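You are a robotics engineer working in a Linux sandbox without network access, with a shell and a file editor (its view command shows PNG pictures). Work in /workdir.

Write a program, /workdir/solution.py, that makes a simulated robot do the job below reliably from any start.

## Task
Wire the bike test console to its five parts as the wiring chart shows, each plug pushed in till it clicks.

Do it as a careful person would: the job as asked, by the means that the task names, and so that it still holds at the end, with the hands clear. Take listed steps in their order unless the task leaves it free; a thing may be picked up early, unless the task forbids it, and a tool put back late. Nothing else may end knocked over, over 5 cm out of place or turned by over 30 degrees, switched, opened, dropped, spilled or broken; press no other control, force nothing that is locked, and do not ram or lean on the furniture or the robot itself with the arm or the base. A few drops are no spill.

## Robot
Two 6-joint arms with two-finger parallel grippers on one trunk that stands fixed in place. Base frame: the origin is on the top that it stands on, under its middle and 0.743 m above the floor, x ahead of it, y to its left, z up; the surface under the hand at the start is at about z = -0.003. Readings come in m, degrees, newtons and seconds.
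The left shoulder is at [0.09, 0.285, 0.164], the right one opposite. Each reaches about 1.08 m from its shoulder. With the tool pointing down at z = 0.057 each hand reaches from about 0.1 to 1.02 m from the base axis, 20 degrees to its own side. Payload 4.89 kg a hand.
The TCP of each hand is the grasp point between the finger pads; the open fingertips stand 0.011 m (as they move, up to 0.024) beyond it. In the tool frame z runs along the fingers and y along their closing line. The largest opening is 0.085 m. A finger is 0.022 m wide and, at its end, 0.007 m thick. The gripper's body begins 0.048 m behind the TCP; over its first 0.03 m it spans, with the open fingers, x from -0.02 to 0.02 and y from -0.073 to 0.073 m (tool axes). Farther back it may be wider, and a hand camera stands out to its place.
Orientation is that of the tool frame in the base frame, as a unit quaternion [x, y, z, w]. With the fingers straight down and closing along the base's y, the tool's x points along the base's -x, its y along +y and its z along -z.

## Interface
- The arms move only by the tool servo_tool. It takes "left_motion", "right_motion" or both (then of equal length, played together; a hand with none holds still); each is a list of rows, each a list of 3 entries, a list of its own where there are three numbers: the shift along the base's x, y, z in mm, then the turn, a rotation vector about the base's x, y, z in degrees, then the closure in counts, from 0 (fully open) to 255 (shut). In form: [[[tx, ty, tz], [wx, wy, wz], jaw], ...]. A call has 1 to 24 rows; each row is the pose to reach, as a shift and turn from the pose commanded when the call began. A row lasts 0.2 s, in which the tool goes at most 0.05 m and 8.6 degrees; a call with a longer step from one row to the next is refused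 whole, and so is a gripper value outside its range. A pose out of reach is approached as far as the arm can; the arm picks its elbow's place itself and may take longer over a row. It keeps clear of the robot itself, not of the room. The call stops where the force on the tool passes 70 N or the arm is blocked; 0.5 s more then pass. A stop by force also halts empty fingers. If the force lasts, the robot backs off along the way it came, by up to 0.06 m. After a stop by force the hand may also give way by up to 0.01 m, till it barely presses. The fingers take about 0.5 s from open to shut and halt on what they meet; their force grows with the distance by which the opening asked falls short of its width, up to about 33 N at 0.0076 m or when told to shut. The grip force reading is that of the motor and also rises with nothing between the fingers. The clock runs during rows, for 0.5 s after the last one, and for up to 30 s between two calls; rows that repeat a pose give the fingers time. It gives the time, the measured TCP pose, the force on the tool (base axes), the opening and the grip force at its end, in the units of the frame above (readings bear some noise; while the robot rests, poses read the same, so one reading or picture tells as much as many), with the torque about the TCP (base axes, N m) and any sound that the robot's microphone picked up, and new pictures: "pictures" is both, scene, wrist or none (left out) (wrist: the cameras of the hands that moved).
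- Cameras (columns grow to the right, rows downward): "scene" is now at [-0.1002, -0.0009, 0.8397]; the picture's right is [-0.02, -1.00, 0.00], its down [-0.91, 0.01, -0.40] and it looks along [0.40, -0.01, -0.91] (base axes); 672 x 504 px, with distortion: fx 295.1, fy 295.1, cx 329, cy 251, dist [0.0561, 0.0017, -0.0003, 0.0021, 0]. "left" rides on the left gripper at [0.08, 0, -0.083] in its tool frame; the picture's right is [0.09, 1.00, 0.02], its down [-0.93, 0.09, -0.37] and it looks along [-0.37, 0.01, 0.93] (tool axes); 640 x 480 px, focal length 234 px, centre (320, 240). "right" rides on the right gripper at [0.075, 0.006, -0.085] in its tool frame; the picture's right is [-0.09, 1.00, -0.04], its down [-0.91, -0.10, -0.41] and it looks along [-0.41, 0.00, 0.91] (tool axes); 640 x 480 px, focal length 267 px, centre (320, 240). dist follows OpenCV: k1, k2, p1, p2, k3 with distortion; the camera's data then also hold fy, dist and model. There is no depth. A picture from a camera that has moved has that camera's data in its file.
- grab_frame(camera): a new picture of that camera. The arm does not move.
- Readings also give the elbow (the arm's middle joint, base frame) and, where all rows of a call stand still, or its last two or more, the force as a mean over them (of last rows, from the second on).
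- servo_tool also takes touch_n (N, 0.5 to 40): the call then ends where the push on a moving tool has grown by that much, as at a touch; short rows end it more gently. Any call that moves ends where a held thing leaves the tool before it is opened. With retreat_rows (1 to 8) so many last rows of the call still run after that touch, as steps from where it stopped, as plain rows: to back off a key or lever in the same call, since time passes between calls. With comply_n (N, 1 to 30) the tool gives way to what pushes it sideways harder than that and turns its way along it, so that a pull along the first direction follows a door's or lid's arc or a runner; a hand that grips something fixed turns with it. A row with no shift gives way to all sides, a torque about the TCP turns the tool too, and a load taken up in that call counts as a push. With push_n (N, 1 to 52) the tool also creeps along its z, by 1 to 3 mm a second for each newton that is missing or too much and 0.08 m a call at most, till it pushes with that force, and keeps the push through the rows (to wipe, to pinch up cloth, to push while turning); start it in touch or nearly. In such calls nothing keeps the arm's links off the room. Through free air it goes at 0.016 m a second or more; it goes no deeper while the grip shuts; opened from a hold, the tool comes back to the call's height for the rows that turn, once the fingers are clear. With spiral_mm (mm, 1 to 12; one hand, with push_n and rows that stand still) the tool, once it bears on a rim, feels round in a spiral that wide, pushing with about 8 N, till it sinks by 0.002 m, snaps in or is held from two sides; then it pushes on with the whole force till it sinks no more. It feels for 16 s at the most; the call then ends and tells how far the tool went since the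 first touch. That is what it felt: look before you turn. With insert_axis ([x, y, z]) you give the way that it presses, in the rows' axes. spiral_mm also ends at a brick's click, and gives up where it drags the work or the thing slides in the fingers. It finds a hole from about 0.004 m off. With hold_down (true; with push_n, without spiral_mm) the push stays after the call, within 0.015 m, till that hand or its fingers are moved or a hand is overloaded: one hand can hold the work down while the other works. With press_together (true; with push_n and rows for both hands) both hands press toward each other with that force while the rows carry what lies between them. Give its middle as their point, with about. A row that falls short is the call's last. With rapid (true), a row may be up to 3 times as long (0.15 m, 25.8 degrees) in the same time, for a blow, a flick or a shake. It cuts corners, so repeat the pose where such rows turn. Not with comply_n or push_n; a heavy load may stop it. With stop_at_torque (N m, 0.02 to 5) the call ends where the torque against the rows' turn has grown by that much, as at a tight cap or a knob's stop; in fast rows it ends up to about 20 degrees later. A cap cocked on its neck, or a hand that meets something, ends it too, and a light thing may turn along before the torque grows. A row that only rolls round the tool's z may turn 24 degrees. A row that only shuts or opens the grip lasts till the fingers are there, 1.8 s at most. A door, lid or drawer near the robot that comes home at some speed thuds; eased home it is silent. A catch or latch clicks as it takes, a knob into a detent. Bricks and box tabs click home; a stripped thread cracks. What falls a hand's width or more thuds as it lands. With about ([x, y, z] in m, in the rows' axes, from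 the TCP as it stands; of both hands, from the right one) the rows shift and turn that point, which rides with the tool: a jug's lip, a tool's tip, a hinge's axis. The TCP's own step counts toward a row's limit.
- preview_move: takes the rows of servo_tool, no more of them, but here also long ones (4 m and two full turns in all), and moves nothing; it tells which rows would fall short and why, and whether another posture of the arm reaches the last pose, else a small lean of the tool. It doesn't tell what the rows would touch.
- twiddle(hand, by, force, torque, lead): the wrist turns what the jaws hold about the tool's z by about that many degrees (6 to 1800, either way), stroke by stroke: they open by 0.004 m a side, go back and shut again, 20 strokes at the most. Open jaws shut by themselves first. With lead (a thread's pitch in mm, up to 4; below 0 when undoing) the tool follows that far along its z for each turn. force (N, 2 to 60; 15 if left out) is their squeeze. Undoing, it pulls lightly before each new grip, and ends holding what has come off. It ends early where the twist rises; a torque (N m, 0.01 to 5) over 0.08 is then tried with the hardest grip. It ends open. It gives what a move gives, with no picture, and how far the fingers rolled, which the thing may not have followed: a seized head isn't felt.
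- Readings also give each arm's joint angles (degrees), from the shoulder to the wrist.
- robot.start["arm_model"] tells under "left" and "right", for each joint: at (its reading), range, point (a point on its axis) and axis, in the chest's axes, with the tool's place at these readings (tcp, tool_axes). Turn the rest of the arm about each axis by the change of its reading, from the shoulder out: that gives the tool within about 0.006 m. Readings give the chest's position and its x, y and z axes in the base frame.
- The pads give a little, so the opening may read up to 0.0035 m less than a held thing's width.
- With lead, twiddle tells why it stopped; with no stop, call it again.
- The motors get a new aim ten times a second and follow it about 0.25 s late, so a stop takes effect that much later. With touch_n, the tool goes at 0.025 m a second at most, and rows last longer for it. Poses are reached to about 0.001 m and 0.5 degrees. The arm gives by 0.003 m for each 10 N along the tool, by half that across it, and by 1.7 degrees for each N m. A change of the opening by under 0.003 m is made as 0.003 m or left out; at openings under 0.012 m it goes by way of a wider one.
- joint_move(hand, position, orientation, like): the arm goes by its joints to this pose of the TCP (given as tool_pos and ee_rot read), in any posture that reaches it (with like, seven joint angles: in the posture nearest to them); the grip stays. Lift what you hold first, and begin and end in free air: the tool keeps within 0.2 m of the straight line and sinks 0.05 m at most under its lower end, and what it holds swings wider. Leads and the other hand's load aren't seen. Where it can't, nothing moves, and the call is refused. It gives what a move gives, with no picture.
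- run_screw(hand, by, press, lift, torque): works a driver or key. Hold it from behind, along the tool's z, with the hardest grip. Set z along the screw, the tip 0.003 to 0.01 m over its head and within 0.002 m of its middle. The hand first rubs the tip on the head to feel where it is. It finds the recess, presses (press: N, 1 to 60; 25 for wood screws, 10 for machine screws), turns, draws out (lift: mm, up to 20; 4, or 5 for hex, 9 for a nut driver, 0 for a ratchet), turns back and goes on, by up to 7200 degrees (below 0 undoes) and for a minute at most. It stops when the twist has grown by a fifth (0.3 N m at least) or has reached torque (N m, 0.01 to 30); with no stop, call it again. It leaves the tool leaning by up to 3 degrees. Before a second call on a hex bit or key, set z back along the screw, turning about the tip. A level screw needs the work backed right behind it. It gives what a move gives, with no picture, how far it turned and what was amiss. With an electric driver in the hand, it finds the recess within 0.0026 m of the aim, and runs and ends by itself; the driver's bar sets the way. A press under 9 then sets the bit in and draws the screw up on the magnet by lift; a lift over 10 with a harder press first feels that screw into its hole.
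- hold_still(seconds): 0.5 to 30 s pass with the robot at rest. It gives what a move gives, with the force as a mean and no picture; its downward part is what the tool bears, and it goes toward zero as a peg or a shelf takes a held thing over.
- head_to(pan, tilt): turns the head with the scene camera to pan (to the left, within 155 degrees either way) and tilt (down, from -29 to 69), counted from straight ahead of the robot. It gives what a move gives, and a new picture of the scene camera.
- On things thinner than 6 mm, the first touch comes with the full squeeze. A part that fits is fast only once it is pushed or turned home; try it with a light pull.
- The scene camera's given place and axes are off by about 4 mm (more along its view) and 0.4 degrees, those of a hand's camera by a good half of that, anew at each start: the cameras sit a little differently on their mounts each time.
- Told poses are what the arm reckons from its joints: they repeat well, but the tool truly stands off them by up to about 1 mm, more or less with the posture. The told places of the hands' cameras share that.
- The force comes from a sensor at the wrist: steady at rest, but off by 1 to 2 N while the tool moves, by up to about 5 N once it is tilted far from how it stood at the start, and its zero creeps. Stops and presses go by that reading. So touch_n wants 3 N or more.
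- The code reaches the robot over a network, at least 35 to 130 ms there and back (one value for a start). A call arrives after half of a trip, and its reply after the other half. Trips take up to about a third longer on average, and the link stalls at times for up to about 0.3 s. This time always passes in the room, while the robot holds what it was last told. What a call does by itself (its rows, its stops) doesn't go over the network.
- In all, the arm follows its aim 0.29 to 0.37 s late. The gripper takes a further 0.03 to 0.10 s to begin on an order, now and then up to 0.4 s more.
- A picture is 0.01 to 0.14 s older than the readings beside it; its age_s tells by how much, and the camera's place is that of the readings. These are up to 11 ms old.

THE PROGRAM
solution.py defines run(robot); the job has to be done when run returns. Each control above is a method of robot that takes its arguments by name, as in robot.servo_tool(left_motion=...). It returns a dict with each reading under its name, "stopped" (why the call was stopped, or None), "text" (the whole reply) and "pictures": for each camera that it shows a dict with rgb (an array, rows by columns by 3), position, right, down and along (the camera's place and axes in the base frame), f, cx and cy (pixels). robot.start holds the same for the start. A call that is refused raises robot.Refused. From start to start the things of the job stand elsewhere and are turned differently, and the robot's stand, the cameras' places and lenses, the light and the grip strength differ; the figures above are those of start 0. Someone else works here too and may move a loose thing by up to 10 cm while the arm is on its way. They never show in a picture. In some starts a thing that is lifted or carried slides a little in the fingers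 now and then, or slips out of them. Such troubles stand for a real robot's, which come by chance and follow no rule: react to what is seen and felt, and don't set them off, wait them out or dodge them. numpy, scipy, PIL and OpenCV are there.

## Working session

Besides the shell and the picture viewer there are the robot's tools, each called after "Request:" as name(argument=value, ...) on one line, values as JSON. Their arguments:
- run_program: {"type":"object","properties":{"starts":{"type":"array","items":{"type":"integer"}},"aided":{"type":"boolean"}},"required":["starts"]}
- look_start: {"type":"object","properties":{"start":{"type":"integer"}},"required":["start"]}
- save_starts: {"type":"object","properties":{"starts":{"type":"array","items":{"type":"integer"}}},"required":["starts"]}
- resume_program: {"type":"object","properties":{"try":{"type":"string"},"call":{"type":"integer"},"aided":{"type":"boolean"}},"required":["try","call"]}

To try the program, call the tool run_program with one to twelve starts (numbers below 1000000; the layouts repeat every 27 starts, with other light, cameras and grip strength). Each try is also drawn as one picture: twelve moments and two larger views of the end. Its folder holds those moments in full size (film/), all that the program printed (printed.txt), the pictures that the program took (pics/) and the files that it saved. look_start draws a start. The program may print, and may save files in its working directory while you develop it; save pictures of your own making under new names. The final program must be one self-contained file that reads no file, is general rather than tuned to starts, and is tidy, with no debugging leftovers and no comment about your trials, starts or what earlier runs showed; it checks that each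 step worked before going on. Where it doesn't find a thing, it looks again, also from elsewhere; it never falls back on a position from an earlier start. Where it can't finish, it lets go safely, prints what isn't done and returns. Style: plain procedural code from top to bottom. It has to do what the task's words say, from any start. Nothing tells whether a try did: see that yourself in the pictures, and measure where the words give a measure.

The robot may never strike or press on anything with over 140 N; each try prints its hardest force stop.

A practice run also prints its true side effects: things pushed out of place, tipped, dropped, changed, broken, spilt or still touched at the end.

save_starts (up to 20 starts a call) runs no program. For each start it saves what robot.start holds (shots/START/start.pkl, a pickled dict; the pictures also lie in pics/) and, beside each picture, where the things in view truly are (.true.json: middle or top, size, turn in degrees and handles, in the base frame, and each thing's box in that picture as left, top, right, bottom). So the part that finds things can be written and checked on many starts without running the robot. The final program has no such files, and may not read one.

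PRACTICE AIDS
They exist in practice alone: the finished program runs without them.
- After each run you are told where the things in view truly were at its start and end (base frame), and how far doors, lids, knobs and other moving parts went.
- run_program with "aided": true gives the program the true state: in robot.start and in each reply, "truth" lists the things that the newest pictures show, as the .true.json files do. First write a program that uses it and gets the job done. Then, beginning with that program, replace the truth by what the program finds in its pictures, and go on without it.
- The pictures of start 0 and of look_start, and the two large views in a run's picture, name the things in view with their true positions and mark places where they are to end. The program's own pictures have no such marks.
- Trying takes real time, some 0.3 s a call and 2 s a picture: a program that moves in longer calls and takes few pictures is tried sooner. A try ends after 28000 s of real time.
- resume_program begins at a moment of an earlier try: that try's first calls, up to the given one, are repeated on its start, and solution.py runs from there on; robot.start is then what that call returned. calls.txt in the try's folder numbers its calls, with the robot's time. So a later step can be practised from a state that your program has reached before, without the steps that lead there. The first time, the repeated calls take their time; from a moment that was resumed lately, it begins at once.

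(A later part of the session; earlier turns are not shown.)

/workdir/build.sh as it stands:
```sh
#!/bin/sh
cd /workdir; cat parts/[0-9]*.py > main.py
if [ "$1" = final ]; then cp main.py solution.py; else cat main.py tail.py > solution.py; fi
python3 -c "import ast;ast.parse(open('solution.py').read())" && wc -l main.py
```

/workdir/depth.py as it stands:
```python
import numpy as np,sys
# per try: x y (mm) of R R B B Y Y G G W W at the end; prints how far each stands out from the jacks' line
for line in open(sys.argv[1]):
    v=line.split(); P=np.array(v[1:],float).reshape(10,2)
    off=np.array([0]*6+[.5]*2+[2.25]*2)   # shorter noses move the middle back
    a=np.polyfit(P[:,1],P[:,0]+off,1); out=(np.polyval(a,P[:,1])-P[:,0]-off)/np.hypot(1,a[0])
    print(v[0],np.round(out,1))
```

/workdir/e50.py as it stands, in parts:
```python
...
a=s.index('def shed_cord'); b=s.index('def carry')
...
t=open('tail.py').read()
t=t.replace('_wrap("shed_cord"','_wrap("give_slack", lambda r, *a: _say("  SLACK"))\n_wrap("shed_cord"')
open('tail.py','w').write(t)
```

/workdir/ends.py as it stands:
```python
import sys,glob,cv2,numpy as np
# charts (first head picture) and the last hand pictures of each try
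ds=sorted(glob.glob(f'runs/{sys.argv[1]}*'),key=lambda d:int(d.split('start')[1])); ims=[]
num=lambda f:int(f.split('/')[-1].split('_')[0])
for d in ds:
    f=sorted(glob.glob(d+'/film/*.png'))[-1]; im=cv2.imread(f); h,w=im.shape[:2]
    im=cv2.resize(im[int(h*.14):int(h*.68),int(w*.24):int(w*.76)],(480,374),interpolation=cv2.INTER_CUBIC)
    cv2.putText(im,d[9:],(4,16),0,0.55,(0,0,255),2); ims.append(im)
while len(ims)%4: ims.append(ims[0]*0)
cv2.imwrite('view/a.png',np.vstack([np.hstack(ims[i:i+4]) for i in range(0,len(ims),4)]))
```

View /workdir/view/a.png

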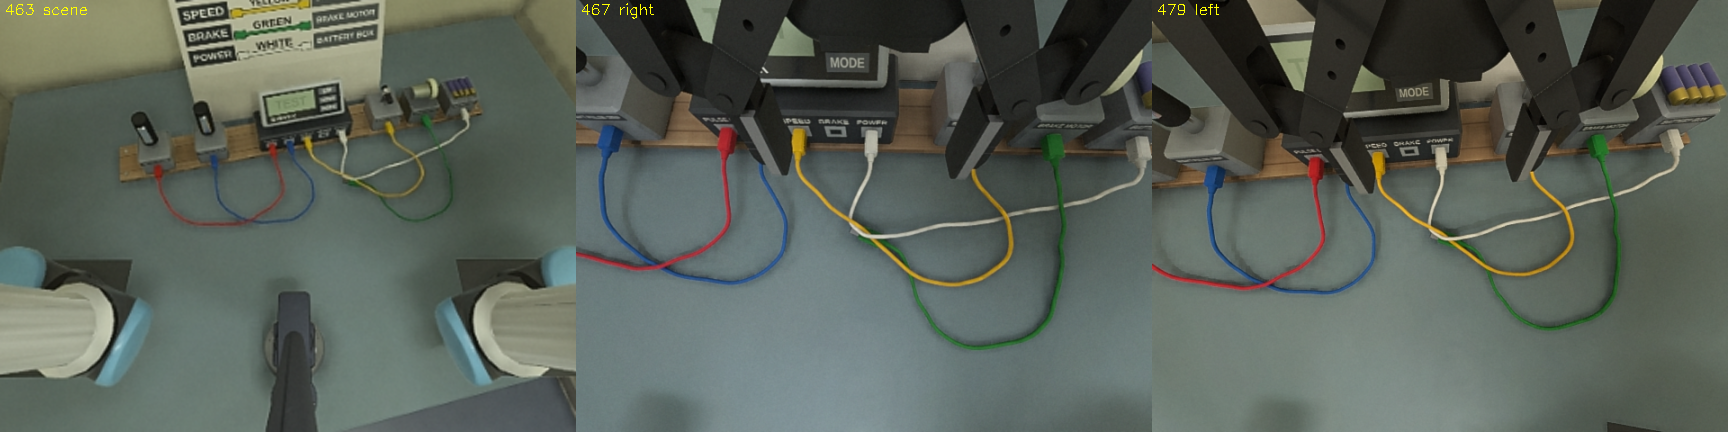

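```bash
cd /workdir && ./build.sh final && cat parts/41_* && python3 - <<'E'
import ast,re
s=open('solution.py').read(); t=ast.parse(s)
names=[n.name for n in t.body if isinstance(n,ast.FunctionDef)]
for n in t.body:
    if isinstance(n,ast.Assign): names+=[x.id for x in ast.walk(n.targets[0]) if isinstance(x,ast.Name)]
print('unused',[n for n in names if len(re.findall(r'\b'+n+r'\b',s))<2])
for f in t.body:
    if isinstance(f,ast.FunctionDef):
        st={x.id for x in ast.walk(f) if isinstance(x,ast.Name) and isinstance(x.ctx,ast.Store)}|{a.arg for a in f.args.args}
        ld={x.id for x in ast.walk(f) if isinstance(x,ast.Name) and isinstance(x.ctx,ast.Load)}
        if st-ld-{'_'}: print(f.name,st-ld-{'_'})
print(max(map(len,s.splitlines())), re.findall(r'open\(|pickle|truth|import \w+|print\(',s))
E
grep -n '#' solution.py | cut -c1-140
```

```text
1556 main.py
def plug_solids(kind, scale):
    """The corners of a plug's body, strain relief and first bit of cord, about the body's middle."""
    body = []
    for x, inset in ((-BODY / 2, 1.3 * MM), (2 * MM - BODY / 2, 0), (BODY / 2 - MM, 0), (BODY / 2, MM)):
        y, z = SHAPES[kind]["width"] / 2 + 0.3 * MM - inset, HEIGHT / 2 - inset
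        body += [[x, i * (y - cut), j * (z - 2 * MM + cut)] for i in (1, -1) for j in (1, -1) for cut in (0, 2 * MM)]
    turns = np.arange(12) * np.pi / 6
    rings = [np.c_[np.full(12, -BODY / 2 - x * MM), radius * MM * np.cos(turns), radius * MM * np.sin(turns)]
             for x, radius in ((0, 4.5), (9, 2.9), (7, 2.6), (20, 5))]
    return [np.array(body) * scale, np.vstack(rings[:2]) * scale, np.vstack(rings[2:]) * scale]


def plug_outline(view, pose, solids):
    """Points (in the plug's frame) on the outline that a view has of a plug, with their normals in the picture."""
    flat = [project(view, placed(pose, solid)).astype(np.float32) for solid in solids]
    hulls = [cv2.convexHull(corners, returnPoints=False).ravel() for corners in flat]
    points, normals = [], []
    for k in (0, 1):
        ring, solid = flat[k][hulls[k]], solids[k][hulls[k]]
        sides = np.roll(ring, -1, 0) - ring
        lengths = np.linalg.norm(sides, axis=1) + 1e-9
        ends = np.cumsum(lengths)
        for at in (np.arange((64, 24)[k]) + 0.5) * ends[-1] / (64, 24)[k]:
            i = np.searchsorted(ends, at)
            part = 1 - (ends[i] - at) / lengths[i]
            pixel = (ring[i] + part * sides[i]).tolist()
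            if all(cv2.pointPolygonTest(flat[m][hulls[m]], pixel, True) < (-1, -1, 0)[m] for m in range(3) if m != k):
                points.append(solid[i] + part * (solid[(i + 1) % len(ring)] - solid[i]))
                normals.append(sides[i, ::-1] * [1, -1] / lengths[i])
    return np.array(points), np.array(normals)


def plug_edges(view, colour, pose, solids, reach, front):
    """Where a plug's colour really ends near its outline: the points, normals and edges, and the outline's count."""
    points, normals = plug_outline(view, pose, solids)
    points, normals = points[points[:, 0] < front], normals[points[:, 0] < front]
    pixels = project(view, placed(pose, points))
    offsets = np.arange(-reach - 1.5, reach + 1.6, 0.25)
    rgb = sample(view["rgb"], pixels[:, None] + offsets[:, None] * normals[:, None])
    strength, cover = tint((rgb + 4) / (view["table"] + 4), colour)
    inside, outside = strength[:, :-12], strength[:, 12:]
    fall = (inside - outside) / (np.abs(inside) + np.abs(outside) + 0.25) * (cover[:, :-12] > 0.3)
    best = (fall * (1 - 0.35 * (offsets[6:-6] / reach) ** 2)).argmax(1)
    window = best[:, None] + np.arange(12)
    slope = np.take_along_axis(-np.diff(strength, axis=1), window, 1)
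    slope = np.clip(slope - 0.3 * slope.max(1, keepdims=True), 0, None) + 1e-9
    edges = pixels + normals * (((offsets[window] + 0.125) * slope).sum(1) / slope.sum(1))[:, None]
    good = (fall[np.arange(len(best)), best] > 0.2) & in_view(view, pixels)
    return points[good], normals[good], edges[good], len(points)


def fit_plug(views, colour, scale, guess, spread, prior=None, front=BODY):
    """Fits a plug's pose to its outline in views, as far ahead as front; spread is how far it may lie from the prior.

    Also returns the share of the outline that fits in each view."""
    solids = plug_solids(KINDS[colour], scale)
    prior = guess if prior is None else prior
    sigma = np.array(spread) * ([MM] * 3 + [DEG] * 3)
    pose = np.array(guess, float)
    for reach in (5, 3, 2):
        found = [plug_edges(view, colour, pose, solids, reach, front) for view in views]

        def across(trial):
            return [((project(view, placed(trial, points)) - edges) * normals).sum(1)
                    for view, (points, normals, edges, _) in zip(views, found)]

        def misfit(trial):
            off = np.concatenate(across(trial)) / (0.25 * reach)
            return np.r_[0.7 * np.sign(off) * np.sqrt(np.log1p(off ** 2)), (trial - prior) / sigma]

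        pose = least_squares(misfit, pose, x_scale=[MM] * 3 + [3 * DEG] * 3, max_nfev=15).x
    return pose, [np.clip(1.4 - np.abs(off), 0, 1).sum() / edges[3] for off, edges in zip(across(pose), found)]


def fit_lying(job, hand, views, colour, guess):
    """Fits a plug that may lie tipped or rolled. It is taken to lie flat unless the views clearly show otherwise."""
    period = np.pi if KINDS[colour] == "block" else np.pi / 2
    rolls = np.array([0, 30, -30, 90] if KINDS[colour] == "block" else [0, 28, -28]) * DEG
    fits = [fit_plug(views, colour, job["scale"], np.r_[guess[:5], roll], (5, 5, 2, 8, 6, 20)) for roll in rolls]
    pose, shares = max(fits, key=lambda fit: sum(fit[1]) - 0.08 * abs(np.sin(fit[0][5])))
    raised = pose[2] - job["table"][hand] - HEIGHT * job["scale"] / 2
    pose[5] = (pose[5] + period / 2) % period - period / 2
    pose[4:] *= (np.abs(pose[4:]) > [4.5 * DEG, 9 * DEG]) & (raised > 0)
    return pose, shares


unused []
120 ['import re', 'import cv2', 'import numpy', 'import ndimage', 'import least_squares', 'import Rotation', 'print(', 'print(', 'print(', 'print(', 'print(']
20:# The gripper
26:# The leads
34:# The rig: sockets 0 to 4 are the console's ports in the order of the chart's rows, 5 to 9 those of their parts
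41:# An empty hand is brisk; with a lead it is slow and stops at a light tug; down to the table it is slower still
48:# ---------------------------------------------------------------- geometry
85:# ---------------------------------------------------------------- arms
260:# ---------------------------------------------------------------- cameras
374:# ---------------------------------------------------------------- the rig and the chart
532:# ---------------------------------------------------------------- finding plugs
792:# ---------------------------------------------------------------- planning holds and ways
999:# ---------------------------------------------------------------- handling plugs
1372:# ---------------------------------------------------------------- the order of the work
```

Request:
run_program(starts=[168,169,170,171,172,173,174,176,177,178,180,182])

```text
start 168: the program ran to its end; ended at 1273 s after 627 calls; force stops 0; side effects: none; picture: runs/040_start168/film.png
truly, at the start (base frame, m): red lead middle [0.297, 0.371, -0.001]; red plug middle [0.267, 0.497, 0.003], turned -7.0 degrees; red plug middle [0.4, 0.467, 0.003], turned -10.0 degrees; blue lead middle [0.251, 0.063, 0.0]; blue plug middle [0.307, 0.128, 0.003], turned -60.0 degrees; blue plug middle [0.412, 0.071, 0.003], turned -92.0 degrees; yellow lead middle [0.303, -0.156, 0.002]; yellow plug middle [0.426, -0.129, 0.003], turned -108.0 degrees; yellow plug middle [0.385, -0.287, 0.003], turned -114.0 degrees; green lead middle [0.289, 0.236, -0.001]; green plug middle [0.415, 0.215, 0.003], turned -105.0 degrees; green plug middle [0.374, 0.159, 0.003], turned -122.0 degrees; white lead middle [0.27, -0.029, 0.0]; white plug middle [0.384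, -0.004, 0.003], turned -89.0 degrees; white plug middle [0.38, -0.049, 0.003], turned -89.0 degrees; wiring chart middle [0.66, 0.09, 0.208], turned -87.0 degrees
truly, at the end (base frame, m): red lead middle [0.331, 0.317, 0.015]; red plug middle [0.429, 0.437, 0.037], turned -87.0 degrees; red plug middle [0.441, 0.19, 0.037], turned -88.0 degrees; blue lead middle [0.327, 0.233, 0.013]; blue plug middle [0.434, 0.317, 0.037], turned -87.0 degrees; blue plug middle [0.443, 0.149, 0.037], turned -87.0 degrees; yellow lead middle [0.338, 0.005, 0.014]; yellow plug middle [0.445, 0.108, 0.037], turned -87.0 degrees; yellow plug middle [0.454, -0.082, 0.037], turned -87.0 degrees; green lead middle [0.348, -0.054, 0.013]; green plug middle [0.447, 0.066, 0.037], turned -86.0 degrees; green plug middle [0.458, -0.172, 0.037], turned -88.0 degrees; white lead middle [0.362, -0.107, 0.024]; white plug middle [0.461, -0.267, 0.037], turned -87.0 degrees; white plug middle [0.447, 0.026, 0.036], turned 93.0 degrees
All ten plugs clicked and are seen in their sockets.

start 169: the program ran to its end; ended at 1180 s after 535 calls; force stops 0; side effects: none; picture: runs/040_start169/film.png
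truly, at the start (base frame, m): red lead middle [0.272, 0.401, -0.002]; red plug middle [0.408, 0.382, 0.002], turned -114.0 degrees; red plug middle [0.341, 0.362, 0.002], turned -66.0 degrees; blue lead middle [0.269, 0.066, -0.002]; blue plug middle [0.395, 0.057, 0.002], turned -83.0 degrees; blue plug middle [0.352, -0.014, 0.002], turned -98.0 degrees; yellow lead middle [0.216, -0.274, -0.002]; yellow plug middle [0.337, -0.229, 0.002], turned -76.0 degrees; yellow plug middle [0.332, -0.334, 0.002], turned -110.0 degrees; green lead middle [0.276, 0.237, -0.002]; green plug middle [0.38, 0.285, 0.002], turned -76.0 degrees; green plug middle [0.409, 0.198, 0.002], turned -99.0 degrees; white lead middle [0.15, -0.089, -0.002]; white plug middle [0.259, -0.017, 0.002], turned -78.0 degrees; white plug middle [0.26, -0.123, 0.002], turned -50.0 degrees; wiring chart middle [0.644, -0.047, 0.198], turned -106.0 degrees
truly, at the end (base frame, m): red lead middle [0.397, 0.295, 0.012]; red plug middle [0.526, 0.382, 0.036], turned -103.0 degrees; red plug middle [0.468, 0.144, 0.036], turned -104.0 degrees; blue lead middle [0.371, 0.225, 0.012]; blue plug middle [0.498, 0.265, 0.036], turned -104.0 degrees; blue plug middle [0.458, 0.102, 0.036], turned -104.0 degrees; yellow lead middle [0.313, -0.014, 0.012]; yellow plug middle [0.448, 0.061, 0.036], turned -104.0 degrees; yellow plug middle [0.403, -0.123, 0.036], turned -104.0 degrees; green lead middle [0.31, -0.097, 0.015]; green plug middle [0.437, 0.02, 0.036], turned -103.0 degrees; green plug middle [0.381, -0.21, 0.036], turned -104.0 degrees; white lead middle [0.301, -0.128, 0.015]; white plug middle [0.426, -0.02, 0.036], turned -103.0 degrees; white plug middle [0.357, -0.302, 0.036], turned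 -105.0 degrees
All ten plugs clicked and are seen in their sockets.

start 170: the program ran to its end; ended at 1153 s after 517 calls; force stops 0; side effects: none; picture: runs/040_start170/film.png
truly, at the start (base frame, m): red lead middle [0.371, 0.443, 0.0]; red plug middle [0.466, 0.376, 0.005], turned -175.0 degrees; red plug middle [0.435, 0.37, 0.005], turned -114.0 degrees; blue lead middle [0.339, 0.078, 0.001]; blue plug middle [0.471, 0.029, 0.005], turned -104.0 degrees; blue plug middle [0.409, 0.021, 0.005], turned -117.0 degrees; yellow lead middle [0.291, -0.355, 0.0]; yellow plug middle [0.36, -0.252, 0.005], turned -39.0 degrees; yellow plug middle [0.393, -0.296, 0.005], turned -55.0 degrees; green lead middle [0.33, 0.204, 0.0]; green plug middle [0.434, 0.24, 0.005], turned -90.0 degrees; green plug middle [0.454, 0.132, 0.005], turned -125.0 degrees; white lead middle [0.245, -0.085, 0.0]; white plug middle [0.362, -0.145, 0.005], turned -115.0 degrees; white plug middle [0.318, -0.162, 0.005], turned -132.0 degrees; wiring chart middle [0.705, -0.03, 0.198], turned -99.0 degrees
truly, at the end (base frame, m): red lead middle [0.403, 0.168, 0.014]; red plug middle [0.526, 0.287, 0.039], turned -99.0 degrees; red plug middle [0.489, 0.044, 0.039], turned -99.0 degrees; blue lead middle [0.383, 0.1, 0.018]; blue plug middle [0.508, 0.168, 0.039], turned -99.0 degrees; blue plug middle [0.483, 0.002, 0.039], turned -99.0 degrees; yellow lead middle [0.349, -0.135, 0.016]; yellow plug middle [0.476, -0.039, 0.039], turned -99.0 degrees; yellow plug middle [0.447, -0.227, 0.039], turned -99.0 degrees; green lead middle [0.346, -0.181, 0.016]; green plug middle [0.469, -0.081, 0.039], turned -99.0 degrees; green plug middle [0.433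, -0.316, 0.039], turned -99.0 degrees; white lead middle [0.346, -0.253, 0.013]; white plug middle [0.461, -0.123, 0.039], turned -98.0 degrees; white plug middle [0.417, -0.41, 0.039], turned -99.0 degrees
All ten plugs clicked and are seen in their sockets.

start 171: the program ran to its end; ended at 1121 s after 496 calls; force stops 0; side effects: none; picture: runs/040_start171/film.png
truly, at the start (base frame, m): red lead middle [0.269, 0.442, 0.0]; red plug middle [0.348, 0.438, 0.003], turned -110.0 degrees; red plug middle [0.378, 0.361, 0.004], turned -161.0 degrees; blue lead middle [0.255, 0.081, -0.001]; blue plug middle [0.402, 0.001, 0.003], turned -112.0 degrees; blue plug middle [0.282, 0.034, 0.003], turned -116.0 degrees; yellow lead middle [0.222, -0.112, 0.0]; yellow plug middle [0.314, -0.184, 0.003], turned -138.0 degrees; yellow plug middle [0.278, -0.216, 0.003], turned -142.0 degrees; green lead middle [0.315, 0.255, -0.001]; green plug middle [0.438, 0.17, 0.003], turned -124.0 degrees; green plug middle [0.359, 0.198, 0.003], turned -119.0 degrees; white lead middle [0.246, -0.097, 0.0]; white plug middle [0.36, -0.103, 0.003], turned -105.0 degrees; white plug middle [0.348, -0.149, 0.003], turned -104.0 degrees; wiring chart middle [0.649, 0.032, 0.19], turned -102.0 degrees
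truly, at the end (base frame, m): red lead middle [0.426, 0.233, 0.02]; red plug middle [0.464, 0.145, 0.036], turned -102.0 degrees; red plug middle [0.519, 0.389, 0.037], turned -102.0 degrees; blue lead middle [0.364, 0.216, 0.01]; blue plug middle [0.492, 0.273, 0.036], turned -103.0 degrees; blue plug middle [0.455, 0.107, 0.037], turned -103.0 degrees; yellow lead middle [0.32, 0.008, 0.013]; yellow plug middle [0.446, 0.068, 0.036], turned -103.0 degrees; yellow plug middle [0.404, -0.117, 0.036], turned -103.0 degrees; green lead middle [0.317, -0.042, 0.013]; green plug middle [0.437, 0.029, 0.037], turned -102.0 degrees; green plug middle [0.384, -0.205, 0.036], turned -103.0 degrees; white lead middle [0.306, -0.135, 0.011]; white plug middle [0.427, -0.01, 0.037], turned -102.0 degrees; white plug middle [0.361, -0.297, 0.037], turned -103.0 degrees
All ten plugs clicked and are seen in their sockets.

start 172: the program ran to its end; ended at 1514 s after 723 calls; force stops 0; side effects: none; picture: runs/040_start172/film.png
truly, at the start (base frame, m): red lead middle [0.242, 0.441, 0.003]; red plug middle [0.235, 0.344, 0.006], turned 172.0 degrees; red plug middle [0.3, 0.343, 0.006], turned -173.0 degrees; blue lead middle [0.24, 0.017, 0.002]; blue plug middle [0.33, 0.093, 0.006], turned -61.0 degrees; blue plug middle [0.353, 0.051, 0.006], turned -61.0 degrees; yellow lead middle [0.297, -0.23, 0.002]; yellow plug middle [0.422, -0.271, 0.006], turned -128.0 degrees; yellow plug middle [0.357, -0.331, 0.006], turned -127.0 degrees; green lead middle [0.291, 0.181, 0.002]; green plug middle [0.408, 0.194, 0.006], turned -101.0 degrees; green plug middle [0.388, 0.156, 0.006], turned -77.0 degrees; white lead middle [0.231, -0.058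, 0.003]; white plug middle [0.344, 0.003, 0.006], turned -68.0 degrees; white plug middle [0.351, -0.104, 0.006], turned -103.0 degrees; wiring chart middle [0.652, 0.046, 0.188], turned -91.0 degrees
truly, at the end (base frame, m): red lead middle [0.367, 0.205, 0.026]; red plug middle [0.448, 0.118, 0.041], turned -91.0 degrees; red plug middle [0.45, 0.362, 0.041], turned -90.0 degrees; blue lead middle [0.354, 0.108, 0.017]; blue plug middle [0.449, 0.242, 0.041], turned -90.0 degrees; blue plug middle [0.448, 0.075, 0.041], turned -89.0 degrees; yellow lead middle [0.332, -0.046, 0.017]; yellow plug middle [0.448, 0.032, 0.041], turned -90.0 degrees; yellow plug middle [0.447, -0.158, 0.041], turned -91.0 degrees; green lead middle [0.39, -0.124, 0.023]; green plug middle [0.446, -0.248, 0.041], turned -90.0 degrees; green plug middle [0.447, -0.011, 0.041], turned -90.0 degrees; white lead middle [0.35, -0.197, 0.015]; white plug middle [0.445, -0.054, 0.041], turned -89.0 degrees; white plug middle [0.443, -0.343, 0.041], turned -91.0 degrees
All ten plugs clicked and are seen in their sockets.

start 173: the program ran to its end; ended at 1304 s after 559 calls; force stops 0; side effects: none; picture: runs/040_start173/film.png
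truly, at the start (base frame, m): red lead middle [0.258, 0.34, -0.003]; red plug middle [0.373, 0.419, 0.001], turned -54.0 degrees; red plug middle [0.374, 0.331, 0.001], turned -88.0 degrees; blue lead middle [0.284, 0.063, -0.001]; blue plug middle [0.366, 0.075, 0.002], turned -93.0 degrees; blue plug middle [0.406, 0.059, 0.001], turned -83.0 degrees; yellow lead middle [0.355, -0.325, -0.003]; yellow plug middle [0.394, -0.227, 0.001], turned -38.0 degrees; yellow plug middle [0.479, -0.257, 0.001], turned -64.0 degrees; green lead middle [0.232, 0.109, -0.003]; green plug middle [0.278, 0.202, 0.001], turned -58.0 degrees; green plug middle [0.339, 0.169, 0.002], turned -37.0 degrees; white lead middle [0.325, -0.09, -0.003]; white plug middle [0.463, -0.126, 0.001], turned -121.0 degrees; white plug middle [0.383, -0.147, 0.001], turned -99.0 degrees; wiring chart middle [0.664, 0.043, 0.183], turned -84.0 degrees
truly, at the end (base frame, m): red lead middle [0.333, 0.207, 0.011]; red plug middle [0.418, 0.356, 0.035], turned -82.0 degrees; red plug middle [0.448, 0.111, 0.035], turned -83.0 degrees; blue lead middle [0.343, 0.176, 0.013]; blue plug middle [0.432, 0.237, 0.035], turned -83.0 degrees; blue plug middle [0.453, 0.07, 0.035], turned -83.0 degrees; yellow lead middle [0.384, -0.099, 0.019]; yellow plug middle [0.481, -0.16, 0.035], turned -83.0 degrees; yellow plug middle [0.458, 0.029, 0.035], turned -83.0 degrees; green lead middle [0.376, -0.124, 0.009]; green plug middle [0.463, -0.013, 0.035], turned -82.0 degrees; green plug middle [0.491, -0.249, 0.035], turned -84.0 degrees; white lead middle [0.394, -0.212, 0.01]; white plug middle [0.466, -0.054, 0.035], turned -82.0 degrees; white plug middle [0.502, -0.343, 0.035], turned -84.0 degrees
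All ten plugs clicked and are seen in their sockets.

start 174: the program ran to its end; ended at 1158 s after 529 calls; force stops 0; side effects: none; picture: runs/040_start174/film.png
truly, at the start (base frame, m): red lead middle [0.226, 0.342, -0.004]; red plug middle [0.37, 0.333, 0.0], turned -98.0 degrees; red plug middle [0.277, 0.355, 0.0], turned -57.0 degrees; blue lead middle [0.239, 0.056, -0.004]; blue plug middle [0.354, 0.111, 0.0], turned -70.0 degrees; blue plug middle [0.357, -0.016, 0.0], turned -116.0 degrees; yellow lead middle [0.225, -0.219, -0.003]; yellow plug middle [0.337, -0.268, 0.0], turned -129.0 degrees; yellow plug middle [0.287, -0.314, 0.0], turned -121.0 degrees; green lead middle [0.3, 0.251, -0.004]; green plug middle [0.423, 0.25, 0.0], turned -129.0 degrees; green plug middle [0.393, 0.213, 0.0], turned -129.0 degrees; white lead middle [0.254, -0.146, -0.001]; white plug middle [0.348, -0.097, 0.0], turned -53.0 degrees; white plug middle [0.365, -0.123, 0.0], turned -71.0 degrees; wiring chart middle [0.646, -0.043, 0.202], turned -101.0 degrees
truly, at the end (base frame, m): red lead middle [0.389, 0.239, 0.03]; red plug middle [0.459, 0.092, 0.033], turned -101.0 degrees; red plug middle [0.504, 0.339, 0.033], turned -100.0 degrees; blue lead middle [0.358, 0.157, 0.01]; blue plug middle [0.482, 0.221, 0.033], turned -100.0 degrees; blue plug middle [0.451, 0.053, 0.033], turned -101.0 degrees; yellow lead middle [0.319, -0.057, 0.01]; yellow plug middle [0.444, 0.014, 0.033], turned -100.0 degrees; yellow plug middle [0.409, -0.172, 0.033], turned -101.0 degrees; green lead middle [0.31, -0.142, 0.012]; green plug middle [0.436, -0.025, 0.033], turned -100.0 degrees; green plug middle [0.392, -0.261, 0.033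], turned -102.0 degrees; white lead middle [0.313, -0.193, 0.008]; white plug middle [0.428, -0.064, 0.033], turned -100.0 degrees; white plug middle [0.373, -0.354, 0.033], turned -101.0 degrees
All ten plugs clicked and are seen in their sockets.

start 176: the program ran to its end; ended at 1132 s after 503 calls; force stops 0; side effects: none; picture: runs/040_start176/film.png
truly, at the start (base frame, m): red lead middle [0.336, 0.478, -0.004]; red plug middle [0.441, 0.42, 0.0], turned -158.0 degrees; red plug middle [0.387, 0.368, 0.0], turned -136.0 degrees; blue lead middle [0.291, 0.049, -0.004]; blue plug middle [0.403, 0.001, 0.001], turned -145.0 degrees; blue plug middle [0.37, 0.008, 0.0], turned -94.0 degrees; yellow lead middle [0.276, -0.347, -0.004]; yellow plug middle [0.412, -0.345, 0.0], turned -76.0 degrees; yellow plug middle [0.367, -0.37, 0.0], turned -95.0 degrees; green lead middle [0.349, 0.12, -0.002]; green plug middle [0.435, 0.219, 0.0], turned -40.0 degrees; green plug middle [0.452, 0.154, 0.0], turned -44.0 degrees; white lead middle [0.253, -0.273, -0.002]; white plug middle [0.273, -0.141, 0.0], turned -21.0 degrees; white plug middle [0.382, -0.231, 0.0], turned -28.0 degrees; wiring chart middle [0.676, -0.038, 0.199], turned -96.0 degrees
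truly, at the end (base frame, m): red lead middle [0.378, 0.216, 0.015]; red plug middle [0.47, 0.07, 0.034], turned -96.0 degrees; red plug middle [0.495, 0.317, 0.034], turned 110.0 degrees; blue lead middle [0.36, 0.125, 0.015]; blue plug middle [0.483, 0.198, 0.034], turned -96.0 degrees; blue plug middle [0.465, 0.03, 0.034], turned -96.0 degrees; yellow lead middle [0.342, -0.096, 0.01]; yellow plug middle [0.461, -0.011, 0.034], turned -96.0 degrees; yellow plug middle [0.441, -0.2, 0.034], turned -96.0 degrees; green lead middle [0.339, -0.153, 0.013]; green plug middle [0.456, -0.052, 0.034], turned -96.0 degrees; green plug middle [0.431, -0.289, 0.034], turned -96.0 degrees; white lead middle [0.345, -0.224, 0.011]; white plug middle [0.45, -0.093, 0.034], turned -96.0 degrees; white plug middle [0.419, -0.384, 0.034], turned -96.0 degrees
All ten plugs clicked and are seen in their sockets.

start 177: the program ran to its end; ended at 1055 s after 505 calls; force stops 0; side effects: none; picture: runs/040_start177/film.png
truly, at the start (base frame, m): red lead middle [0.269, 0.368, -0.002]; red plug middle [0.379, 0.421, 0.003], turned -71.0 degrees; red plug middle [0.368, 0.402, 0.003], turned -63.0 degrees; blue lead middle [0.253, 0.135, -0.002]; blue plug middle [0.355, 0.146, 0.003], turned -85.0 degrees; blue plug middle [0.368, 0.1, 0.003], turned -114.0 degrees; yellow lead middle [0.238, -0.319, -0.002]; yellow plug middle [0.3, -0.264, 0.003], turned -74.0 degrees; yellow plug middle [0.393, -0.315, 0.003], turned -83.0 degrees; green lead middle [0.272, 0.318, 0.001]; green plug middle [0.368, 0.261, 0.003], turned -159.0 degrees; green plug middle [0.344, 0.24, 0.003], turned -114.0 degrees; white lead middle [0.283, -0.157, -0.002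]; white plug middle [0.368, -0.067, 0.003], turned -27.0 degrees; white plug middle [0.405, -0.173, 0.003], turned -64.0 degrees; wiring chart middle [0.672, 0.072, 0.194], turned -84.0 degrees
truly, at the end (base frame, m): red lead middle [0.342, 0.264, 0.033]; red plug middle [0.451, 0.14, 0.037], turned -85.0 degrees; red plug middle [0.43, 0.388, 0.036], turned -85.0 degrees; blue lead middle [0.341, 0.169, 0.012]; blue plug middle [0.44, 0.268, 0.036], turned -84.0 degrees; blue plug middle [0.456, 0.1, 0.036], turned -85.0 degrees; yellow lead middle [0.359, -0.043, 0.012]; yellow plug middle [0.459, 0.059, 0.036], turned -84.0 degrees; yellow plug middle [0.476, -0.13, 0.036], turned -85.0 degrees; green lead middle [0.367, -0.113, 0.014]; green plug middle [0.462, 0.018, 0.036], turned -85.0 degrees; green plug middle [0.483, -0.22, 0.036], turned -85.0 degrees; white lead middle [0.386, -0.174, 0.013]; white plug middle [0.464, -0.023, 0.036], turned -84.0 degrees; white plug middle [0.49, -0.315, 0.037], turned -85.0 degrees
All ten plugs clicked and are seen in their sockets.

start 178: the program ran to its end; ended at 1321 s after 607 calls; force stops 0; side effects: none; picture: runs/040_start178/film.png
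truly, at the start (base frame, m): red lead middle [0.212, 0.264, -0.002]; red plug middle [0.272, 0.228, 0.002], turned -154.0 degrees; red plug middle [0.332, 0.184, 0.002], turned -125.0 degrees; blue lead middle [0.284, -0.18, 0.001]; blue plug middle [0.333, -0.082, 0.002], turned -51.0 degrees; blue plug middle [0.419, -0.137, 0.002], turned -54.0 degrees; yellow lead middle [0.41, -0.495, -0.002]; yellow plug middle [0.497, -0.393, 0.002], turned -46.0 degrees; yellow plug middle [0.507, -0.458, 0.002], turned -54.0 degrees; green lead middle [0.257, 0.062, -0.002]; green plug middle [0.406, 0.059, 0.002], turned -109.0 degrees; green plug middle [0.329, 0.015, 0.002], turned -132.0 degrees; white lead middle [0.28, -0.294, 0.0]; white plug middle [0.395, -0.249, 0.002], turned -74.0 degrees; white plug middle [0.389, -0.318, 0.002], turned -72.0 degrees; wiring chart middle [0.689, -0.054, 0.183], turned -79.0 degrees
truly, at the end (base frame, m): red lead middle [0.375, 0.125, 0.023]; red plug middle [0.469, -0.007, 0.036], turned -80.0 degrees; red plug middle [0.422, 0.237, 0.036], turned -79.0 degrees; blue lead middle [0.35, 0.008, 0.016]; blue plug middle [0.445, 0.119, 0.036], turned -79.0 degrees; blue plug middle [0.477, -0.047, 0.036], turned -79.0 degrees; yellow lead middle [0.393, -0.201, 0.013]; yellow plug middle [0.484, -0.087, 0.036], turned -79.0 degrees; yellow plug middle [0.519, -0.274, 0.036], turned -80.0 degrees; green lead middle [0.413, -0.274, 0.014]; green plug middle [0.491, -0.127, 0.036], turned -79.0 degrees; green plug middle [0.535, -0.362, 0.036], turned -80.0 degrees; white lead middle [0.44, -0.308, 0.012]; white plug middle [0.497, -0.167, 0.036], turned -80.0 degrees; white plug middle [0.551, -0.455, 0.036], turned -82.0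 degrees
All ten plugs clicked and are seen in their sockets.

start 180: the program ran to its end; ended at 1396 s after 637 calls; force stops 0; side effects: none; picture: runs/040_start180/film.png
truly, at the start (base frame, m): red lead middle [0.283, 0.337, -0.005]; red plug middle [0.436, 0.37, -0.001], turned -78.0 degrees; red plug middle [0.356, 0.271, -0.001], turned -95.0 degrees; blue lead middle [0.239, -0.018, -0.003]; blue plug middle [0.366, -0.011, -0.001], turned -100.0 degrees; blue plug middle [0.323, -0.137, -0.001], turned -136.0 degrees; yellow lead middle [0.254, -0.243, -0.005]; yellow plug middle [0.354, -0.256, -0.001], turned -122.0 degrees; yellow plug middle [0.359, -0.33, -0.001], turned -129.0 degrees; green lead middle [0.281, 0.063, -0.005]; green plug middle [0.378, 0.082, -0.001], turned -101.0 degrees; green plug middle [0.408, 0.003, -0.001], turned -123.0 degrees; white lead middle [0.159, -0.127, -0.005]; white plug middle [0.251, -0.11, -0.001], turned -72.0 degrees; white plug middle [0.274, -0.136, -0.001], turned -88.0 degrees; wiring chart middle [0.656, -0.046, 0.178], turned -94.0 degrees
truly, at the end (base frame, m): red lead middle [0.365, 0.205, 0.01]; red plug middle [0.479, 0.31, 0.033], turned -95.0 degrees; red plug middle [0.457, 0.062, 0.033], turned -96.0 degrees; blue lead middle [0.348, 0.122, 0.01]; blue plug middle [0.468, 0.191, 0.032], turned -95.0 degrees; blue plug middle [0.453, 0.022, 0.032], turned -96.0 degrees; yellow lead middle [0.332, -0.105, 0.008]; yellow plug middle [0.449, -0.019, 0.033], turned -95.0 degrees; yellow plug middle [0.431, -0.208, 0.032], turned -96.0 degrees; green lead middle [0.33, -0.174, 0.01]; green plug middle [0.445, -0.059, 0.033], turned -95.0 degrees; green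 plug middle [0.423, -0.297, 0.033], turned -96.0 degrees; white lead middle [0.336, -0.234, 0.01]; white plug middle [0.44, -0.099, 0.033], turned -94.0 degrees; white plug middle [0.412, -0.391, 0.033], turned -97.0 degrees
All ten plugs clicked and are seen in their sockets.

start 182: the program ran to its end; ended at 1420 s after 686 calls; force stops 0; side effects: none; picture: runs/040_start182/film.png
truly, at the start (base frame, m): red lead middle [0.255, 0.268, -0.001]; red plug middle [0.357, 0.295, 0.002], turned -81.0 degrees; red plug middle [0.37, 0.265, 0.003], turned -92.0 degrees; blue lead middle [0.265, 0.022, -0.002]; blue plug middle [0.382, -0.003, 0.002], turned -125.0 degrees; blue plug middle [0.352, -0.074, 0.002], turned -137.0 degrees; yellow lead middle [0.214, -0.258, -0.002]; yellow plug middle [0.362, -0.244, 0.002], turned -93.0 degrees; yellow plug middle [0.28, -0.282, 0.002], turned -62.0 degrees; green lead middle [0.294, 0.196, 0.0]; green plug middle [0.361, 0.172, 0.003], turned -130.0 degrees; green plug middle [0.411, 0.136, 0.002], turned -107.0 degrees; white lead middle [0.247, -0.122, -0.002]; white plug middle [0.317, -0.136, 0.002], turned -125.0 degrees; white plug middle [0.376, -0.195, 0.002], turned -119.0 degrees; wiring chart middle [0.644, -0.084, 0.186], turned -103.0 degrees
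truly, at the end (base frame, m): red lead middle [0.424, 0.153, 0.014]; red plug middle [0.457, 0.045, 0.037], turned -103.0 degrees; red plug middle [0.511, 0.285, 0.037], turned -103.0 degrees; blue lead middle [0.361, 0.064, 0.013]; blue plug middle [0.484, 0.168, 0.037], turned -102.0 degrees; blue plug middle [0.447, 0.004, 0.037], turned -103.0 degrees; yellow lead middle [0.307, -0.111, 0.012]; yellow plug middle [0.438, -0.037, 0.037], turned -103.0 degrees; yellow plug middle [0.395, -0.222, 0.037], turned -103.0 degrees; green lead middle [0.314, -0.145, 0.034]; green plug middle [0.428, -0.078, 0.037], turned -103.0 degrees; green plug middle [0.375, -0.309, 0.037], turned -105.0 degrees; white lead middle [0.295, -0.239, 0.012]; white plug middle [0.417, -0.119, 0.037], turned -102.0 degrees; white plug middle [0.352, -0.402, 0.037], turned -105.0 degrees
All ten plugs clicked and are seen in their sockets.
```

```bash
cd /workdir && cmp solution.py main.py && cmp solution.py runs/040_start168/solution.py && echo same; python3 ends.py 040; cat > view/d40.txt <<'E'
168 429 437 441 190 434 317 443 149 445 108 454 -82 447 66 458 -172 461 -267 447 26
169 526 382 468 144 498 265 458 102 448 61 403 -123 437 20 381 -210 426 -20 357 -302
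170 526 287 489 44 508 168 483 2 476 -39 447 -227 469 -81 433 -316 461 -123 417 -410
171 464 145 519 389 492 273 455 107 446 68 404 -117 437 29 384 -205 427 -10 361 -297
172 448 118 450 362 449 242 448 75 448 32 447 -158 446 -248 447 -11 445 -54 443 -343
173 418 356 448 111 432 237 453 70 481 -160 458 29 463 -13 491 -249 466 -54 502 -343
174 459 92 504 339 482 221 451 53 444 14 409 -172 436 -25 392 -261 428 -64 373 -354
176 470 70 495 317 483 198 465 30 461 -11 441 -200 456 -52 431 -289 450 -93 419 -384
177 451 140 430 388 440 268 456 100 459 59 476 -130 462 18 483 -220 464 -23 490 -315
178 469 -7 422 237 445 119 477 -47 484 -87 519 -274 491 -127 535 -362 497 -167 551 -455
180 479 310 457 62 468 191 453 22 449 -19 431 -208 445 -59 423 -297 440 -99 412 -391
182 457 45 511 285 484 168 447 4 438 -37 395 -222 428 -78 375 -309 417 -119 352 -402
E
python3 depth.py view/d40.txt; ls runs/040_start172; cat runs/040_start*/printed.txt | sort | uniq -c; cat fp.py; awk '{print $4,$5,$6,$7}' runs/040_start*/calls.txt | sort | uniq -c; for d in runs/040*; do echo -n "${d#runs/040_start}:$(ls $d/pics | grep -c 'scene.png') "; done
```

```text
same
168 [-0.2 -0.1  0.7 -0.1 -0.1  0.3 -0.5  0.2  0.1 -0.3]
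169 [ 0.2  0.1 -0.3 -0.1 -0.1 -0.1  0.3  0.2 -0.2 -0. ]
170 [ 0.2 -0.1 -0.1 -0.6  0.1  0.2  0.2  0.1 -0.  -0.1]
171 [-0.4 -0.1  0.6  0.   0.2  0.3 -0.1 -0.1 -0.7  0.3]
172 [ 0.3 -0.2  0.1  0.1 -0.2 -0.3 -0.3  0.1  0.1  0.3]
173 [-0.2 -0.1  0.4 -0.1  0.2 -0.  -0.3  0.7 -0.1 -0.5]
174 [-0.6  0.3  0.4  0.1 -0.1  0.3  0.1  0.2 -0.9  0.2]
176 [-0.6  0.5 -0.1  0.2 -0.1 -0.1  0.   0.  -0.   0.3]
177 [ 0.7 -0.3  0.4 -0.7 -0.1 -0.3  0.1  0.2 -0.  -0.1]
178 [-0.2  0.7 -0.  -0.7 -0.1  0.2 -0.1  0.3 -0.2  0.2]
180 [ 0.4 -0.5  0.4 -0.2  0.   0.6 -0.2 -0.2 -0.6  0.4]
182 [-0.6  0.2  0.5  0.  -0.3  0.4 -0.2  0.1 -0.3  0.1]
calls.txt
film
film.png
pics
printed.txt
solution.py
     12 All ten plugs clicked and are seen in their sockets.
import sys,glob,cv2,numpy as np,os
# usage: fp.py run cols scale a-b ...  (pictures from pics/)
cols,sc=int(sys.argv[2]),float(sys.argv[3]); ims=[]
for a in sys.argv[4:]:
    a=[int(x) for x in a.split('-')]
    for f in sorted(glob.glob(f'runs/{sys.argv[1]}/pics/*.png')):
        n,c=os.path.basename(f)[:-4].split('_')
        if a[0]<=int(n)<=a[-1]:
            im=cv2.imread(f)
            im=im[150:420,155:515] if c=='scene' else im[::-1,::-1]
            im=cv2.resize(im,(int(640*sc),int(480*sc)),interpolation=cv2.INTER_CUBIC if sc>=1 or c=='scene' else cv2.INTER_AREA); cv2.putText(im,f'{n} {c}',(4,14),0,0.5,(0,255,255),1); ims.append(im)
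while len(ims)%cols: ims.append(ims[0]*0)
cv2.imwrite('view/a.png',np.vstack([np.hstack(ims[i:i+cols]) for i in range(0,len(ims),cols)]))
    326 grab_frame   
     12 head_to   
   1752 preview_move   
   4834 servo_tool   
168:20 169:18 170:19 171:17 172:21 173:18 174:16 176:17 177:16 178:22 180:22 182:21 
```

View /workdir/view/a.png

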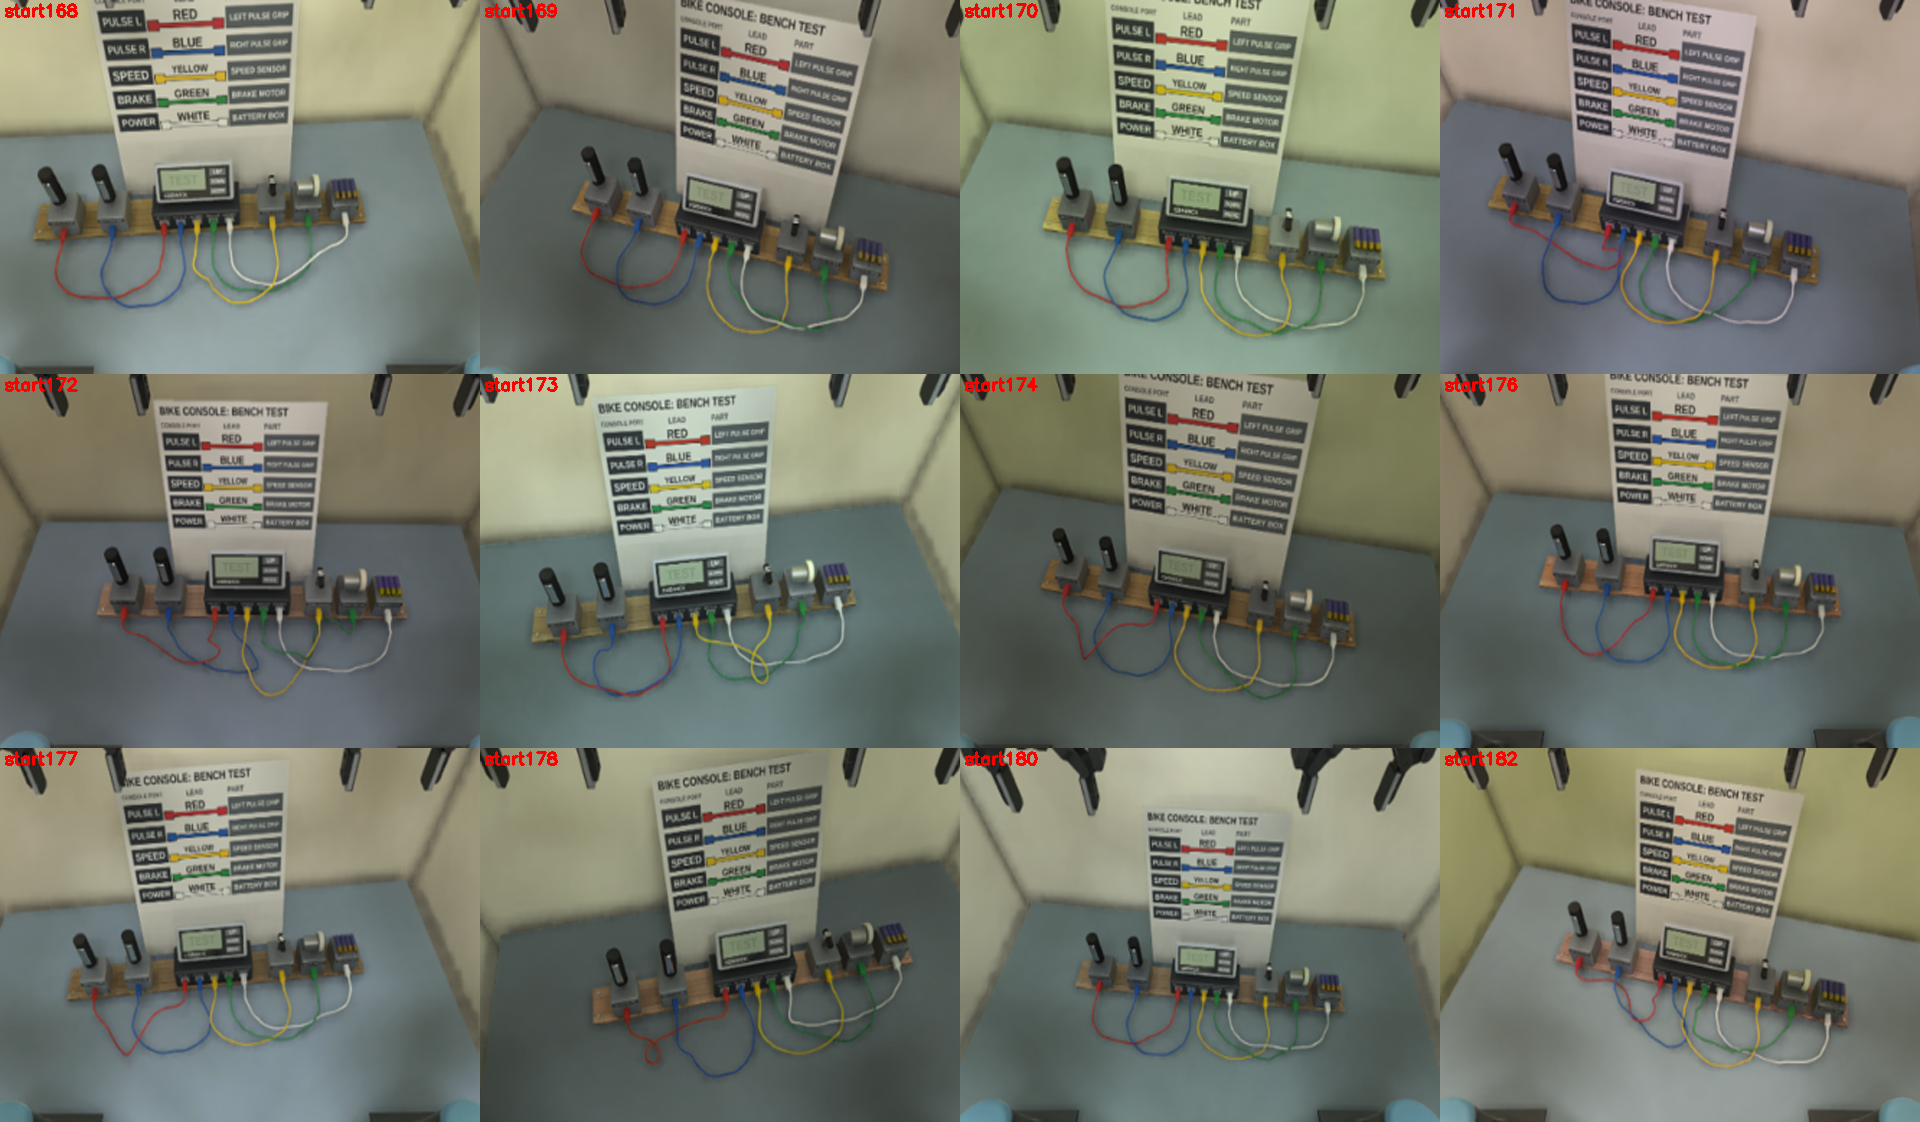

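```bash
cd /workdir && python3 - <<'E'
import glob,cv2,numpy as np
rows=[]
for r in ('176','172'):
    fs=[f for f in sorted(glob.glob(f'runs/040_start{r}/pics/*.png')) if 'scene' not in f][-3:]
    ims=[]
    for f in fs:
        im=cv2.imread(f)[::-1,::-1][60:400].copy(); cv2.putText(im,r+' '+f.split('/')[-1],(4,330),0,0.5,(0,255,255),1); ims.append(im)
    rows.append(np.hstack(ims))
cv2.imwrite('view/b.png',np.vstack(rows))
E
```

```text
(no output)
```

View /workdir/view/b.png

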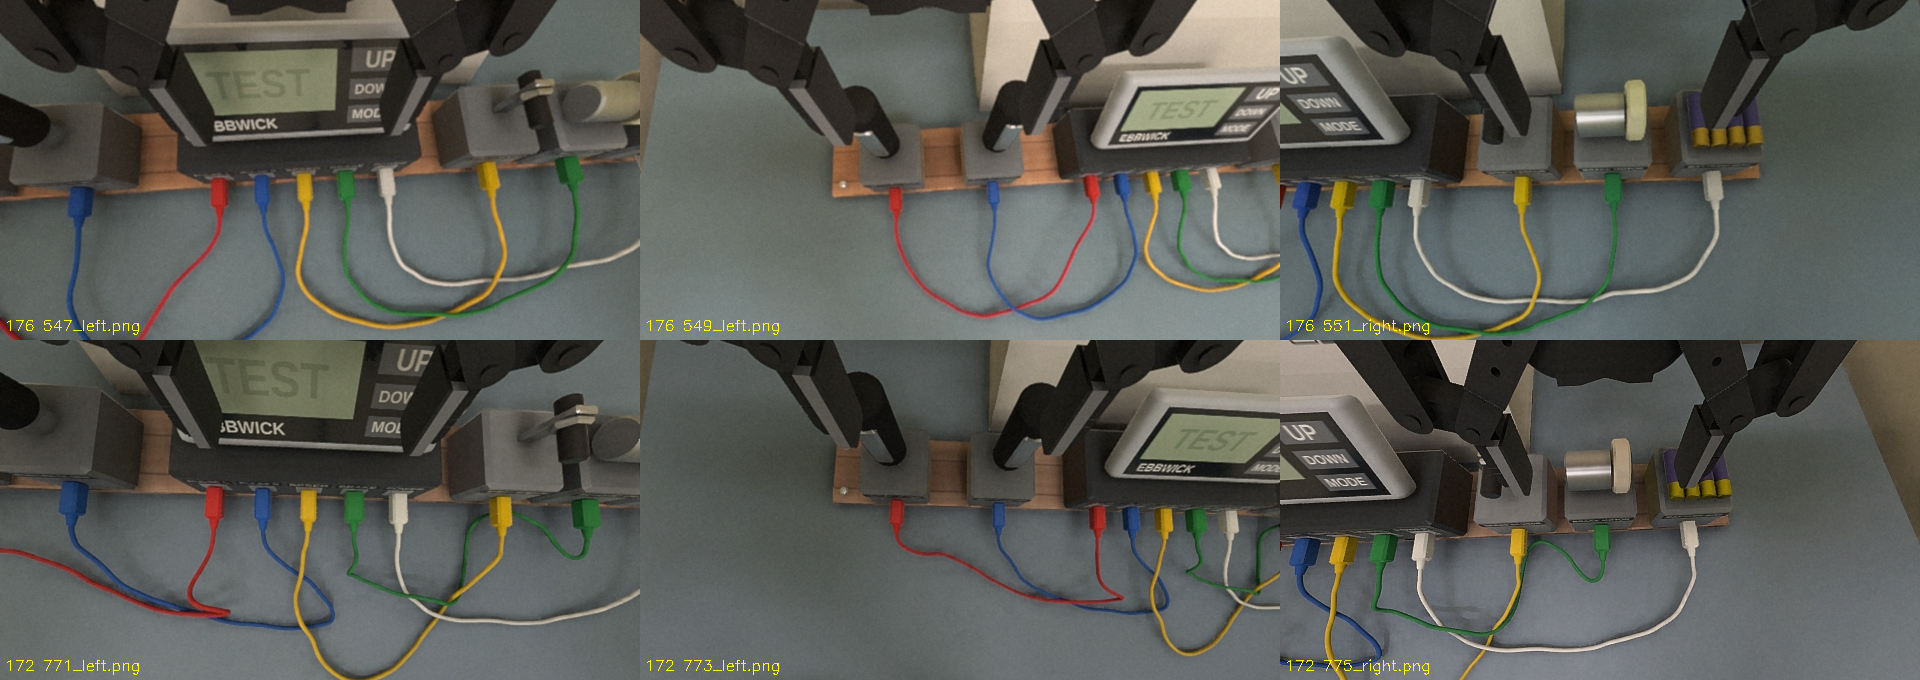

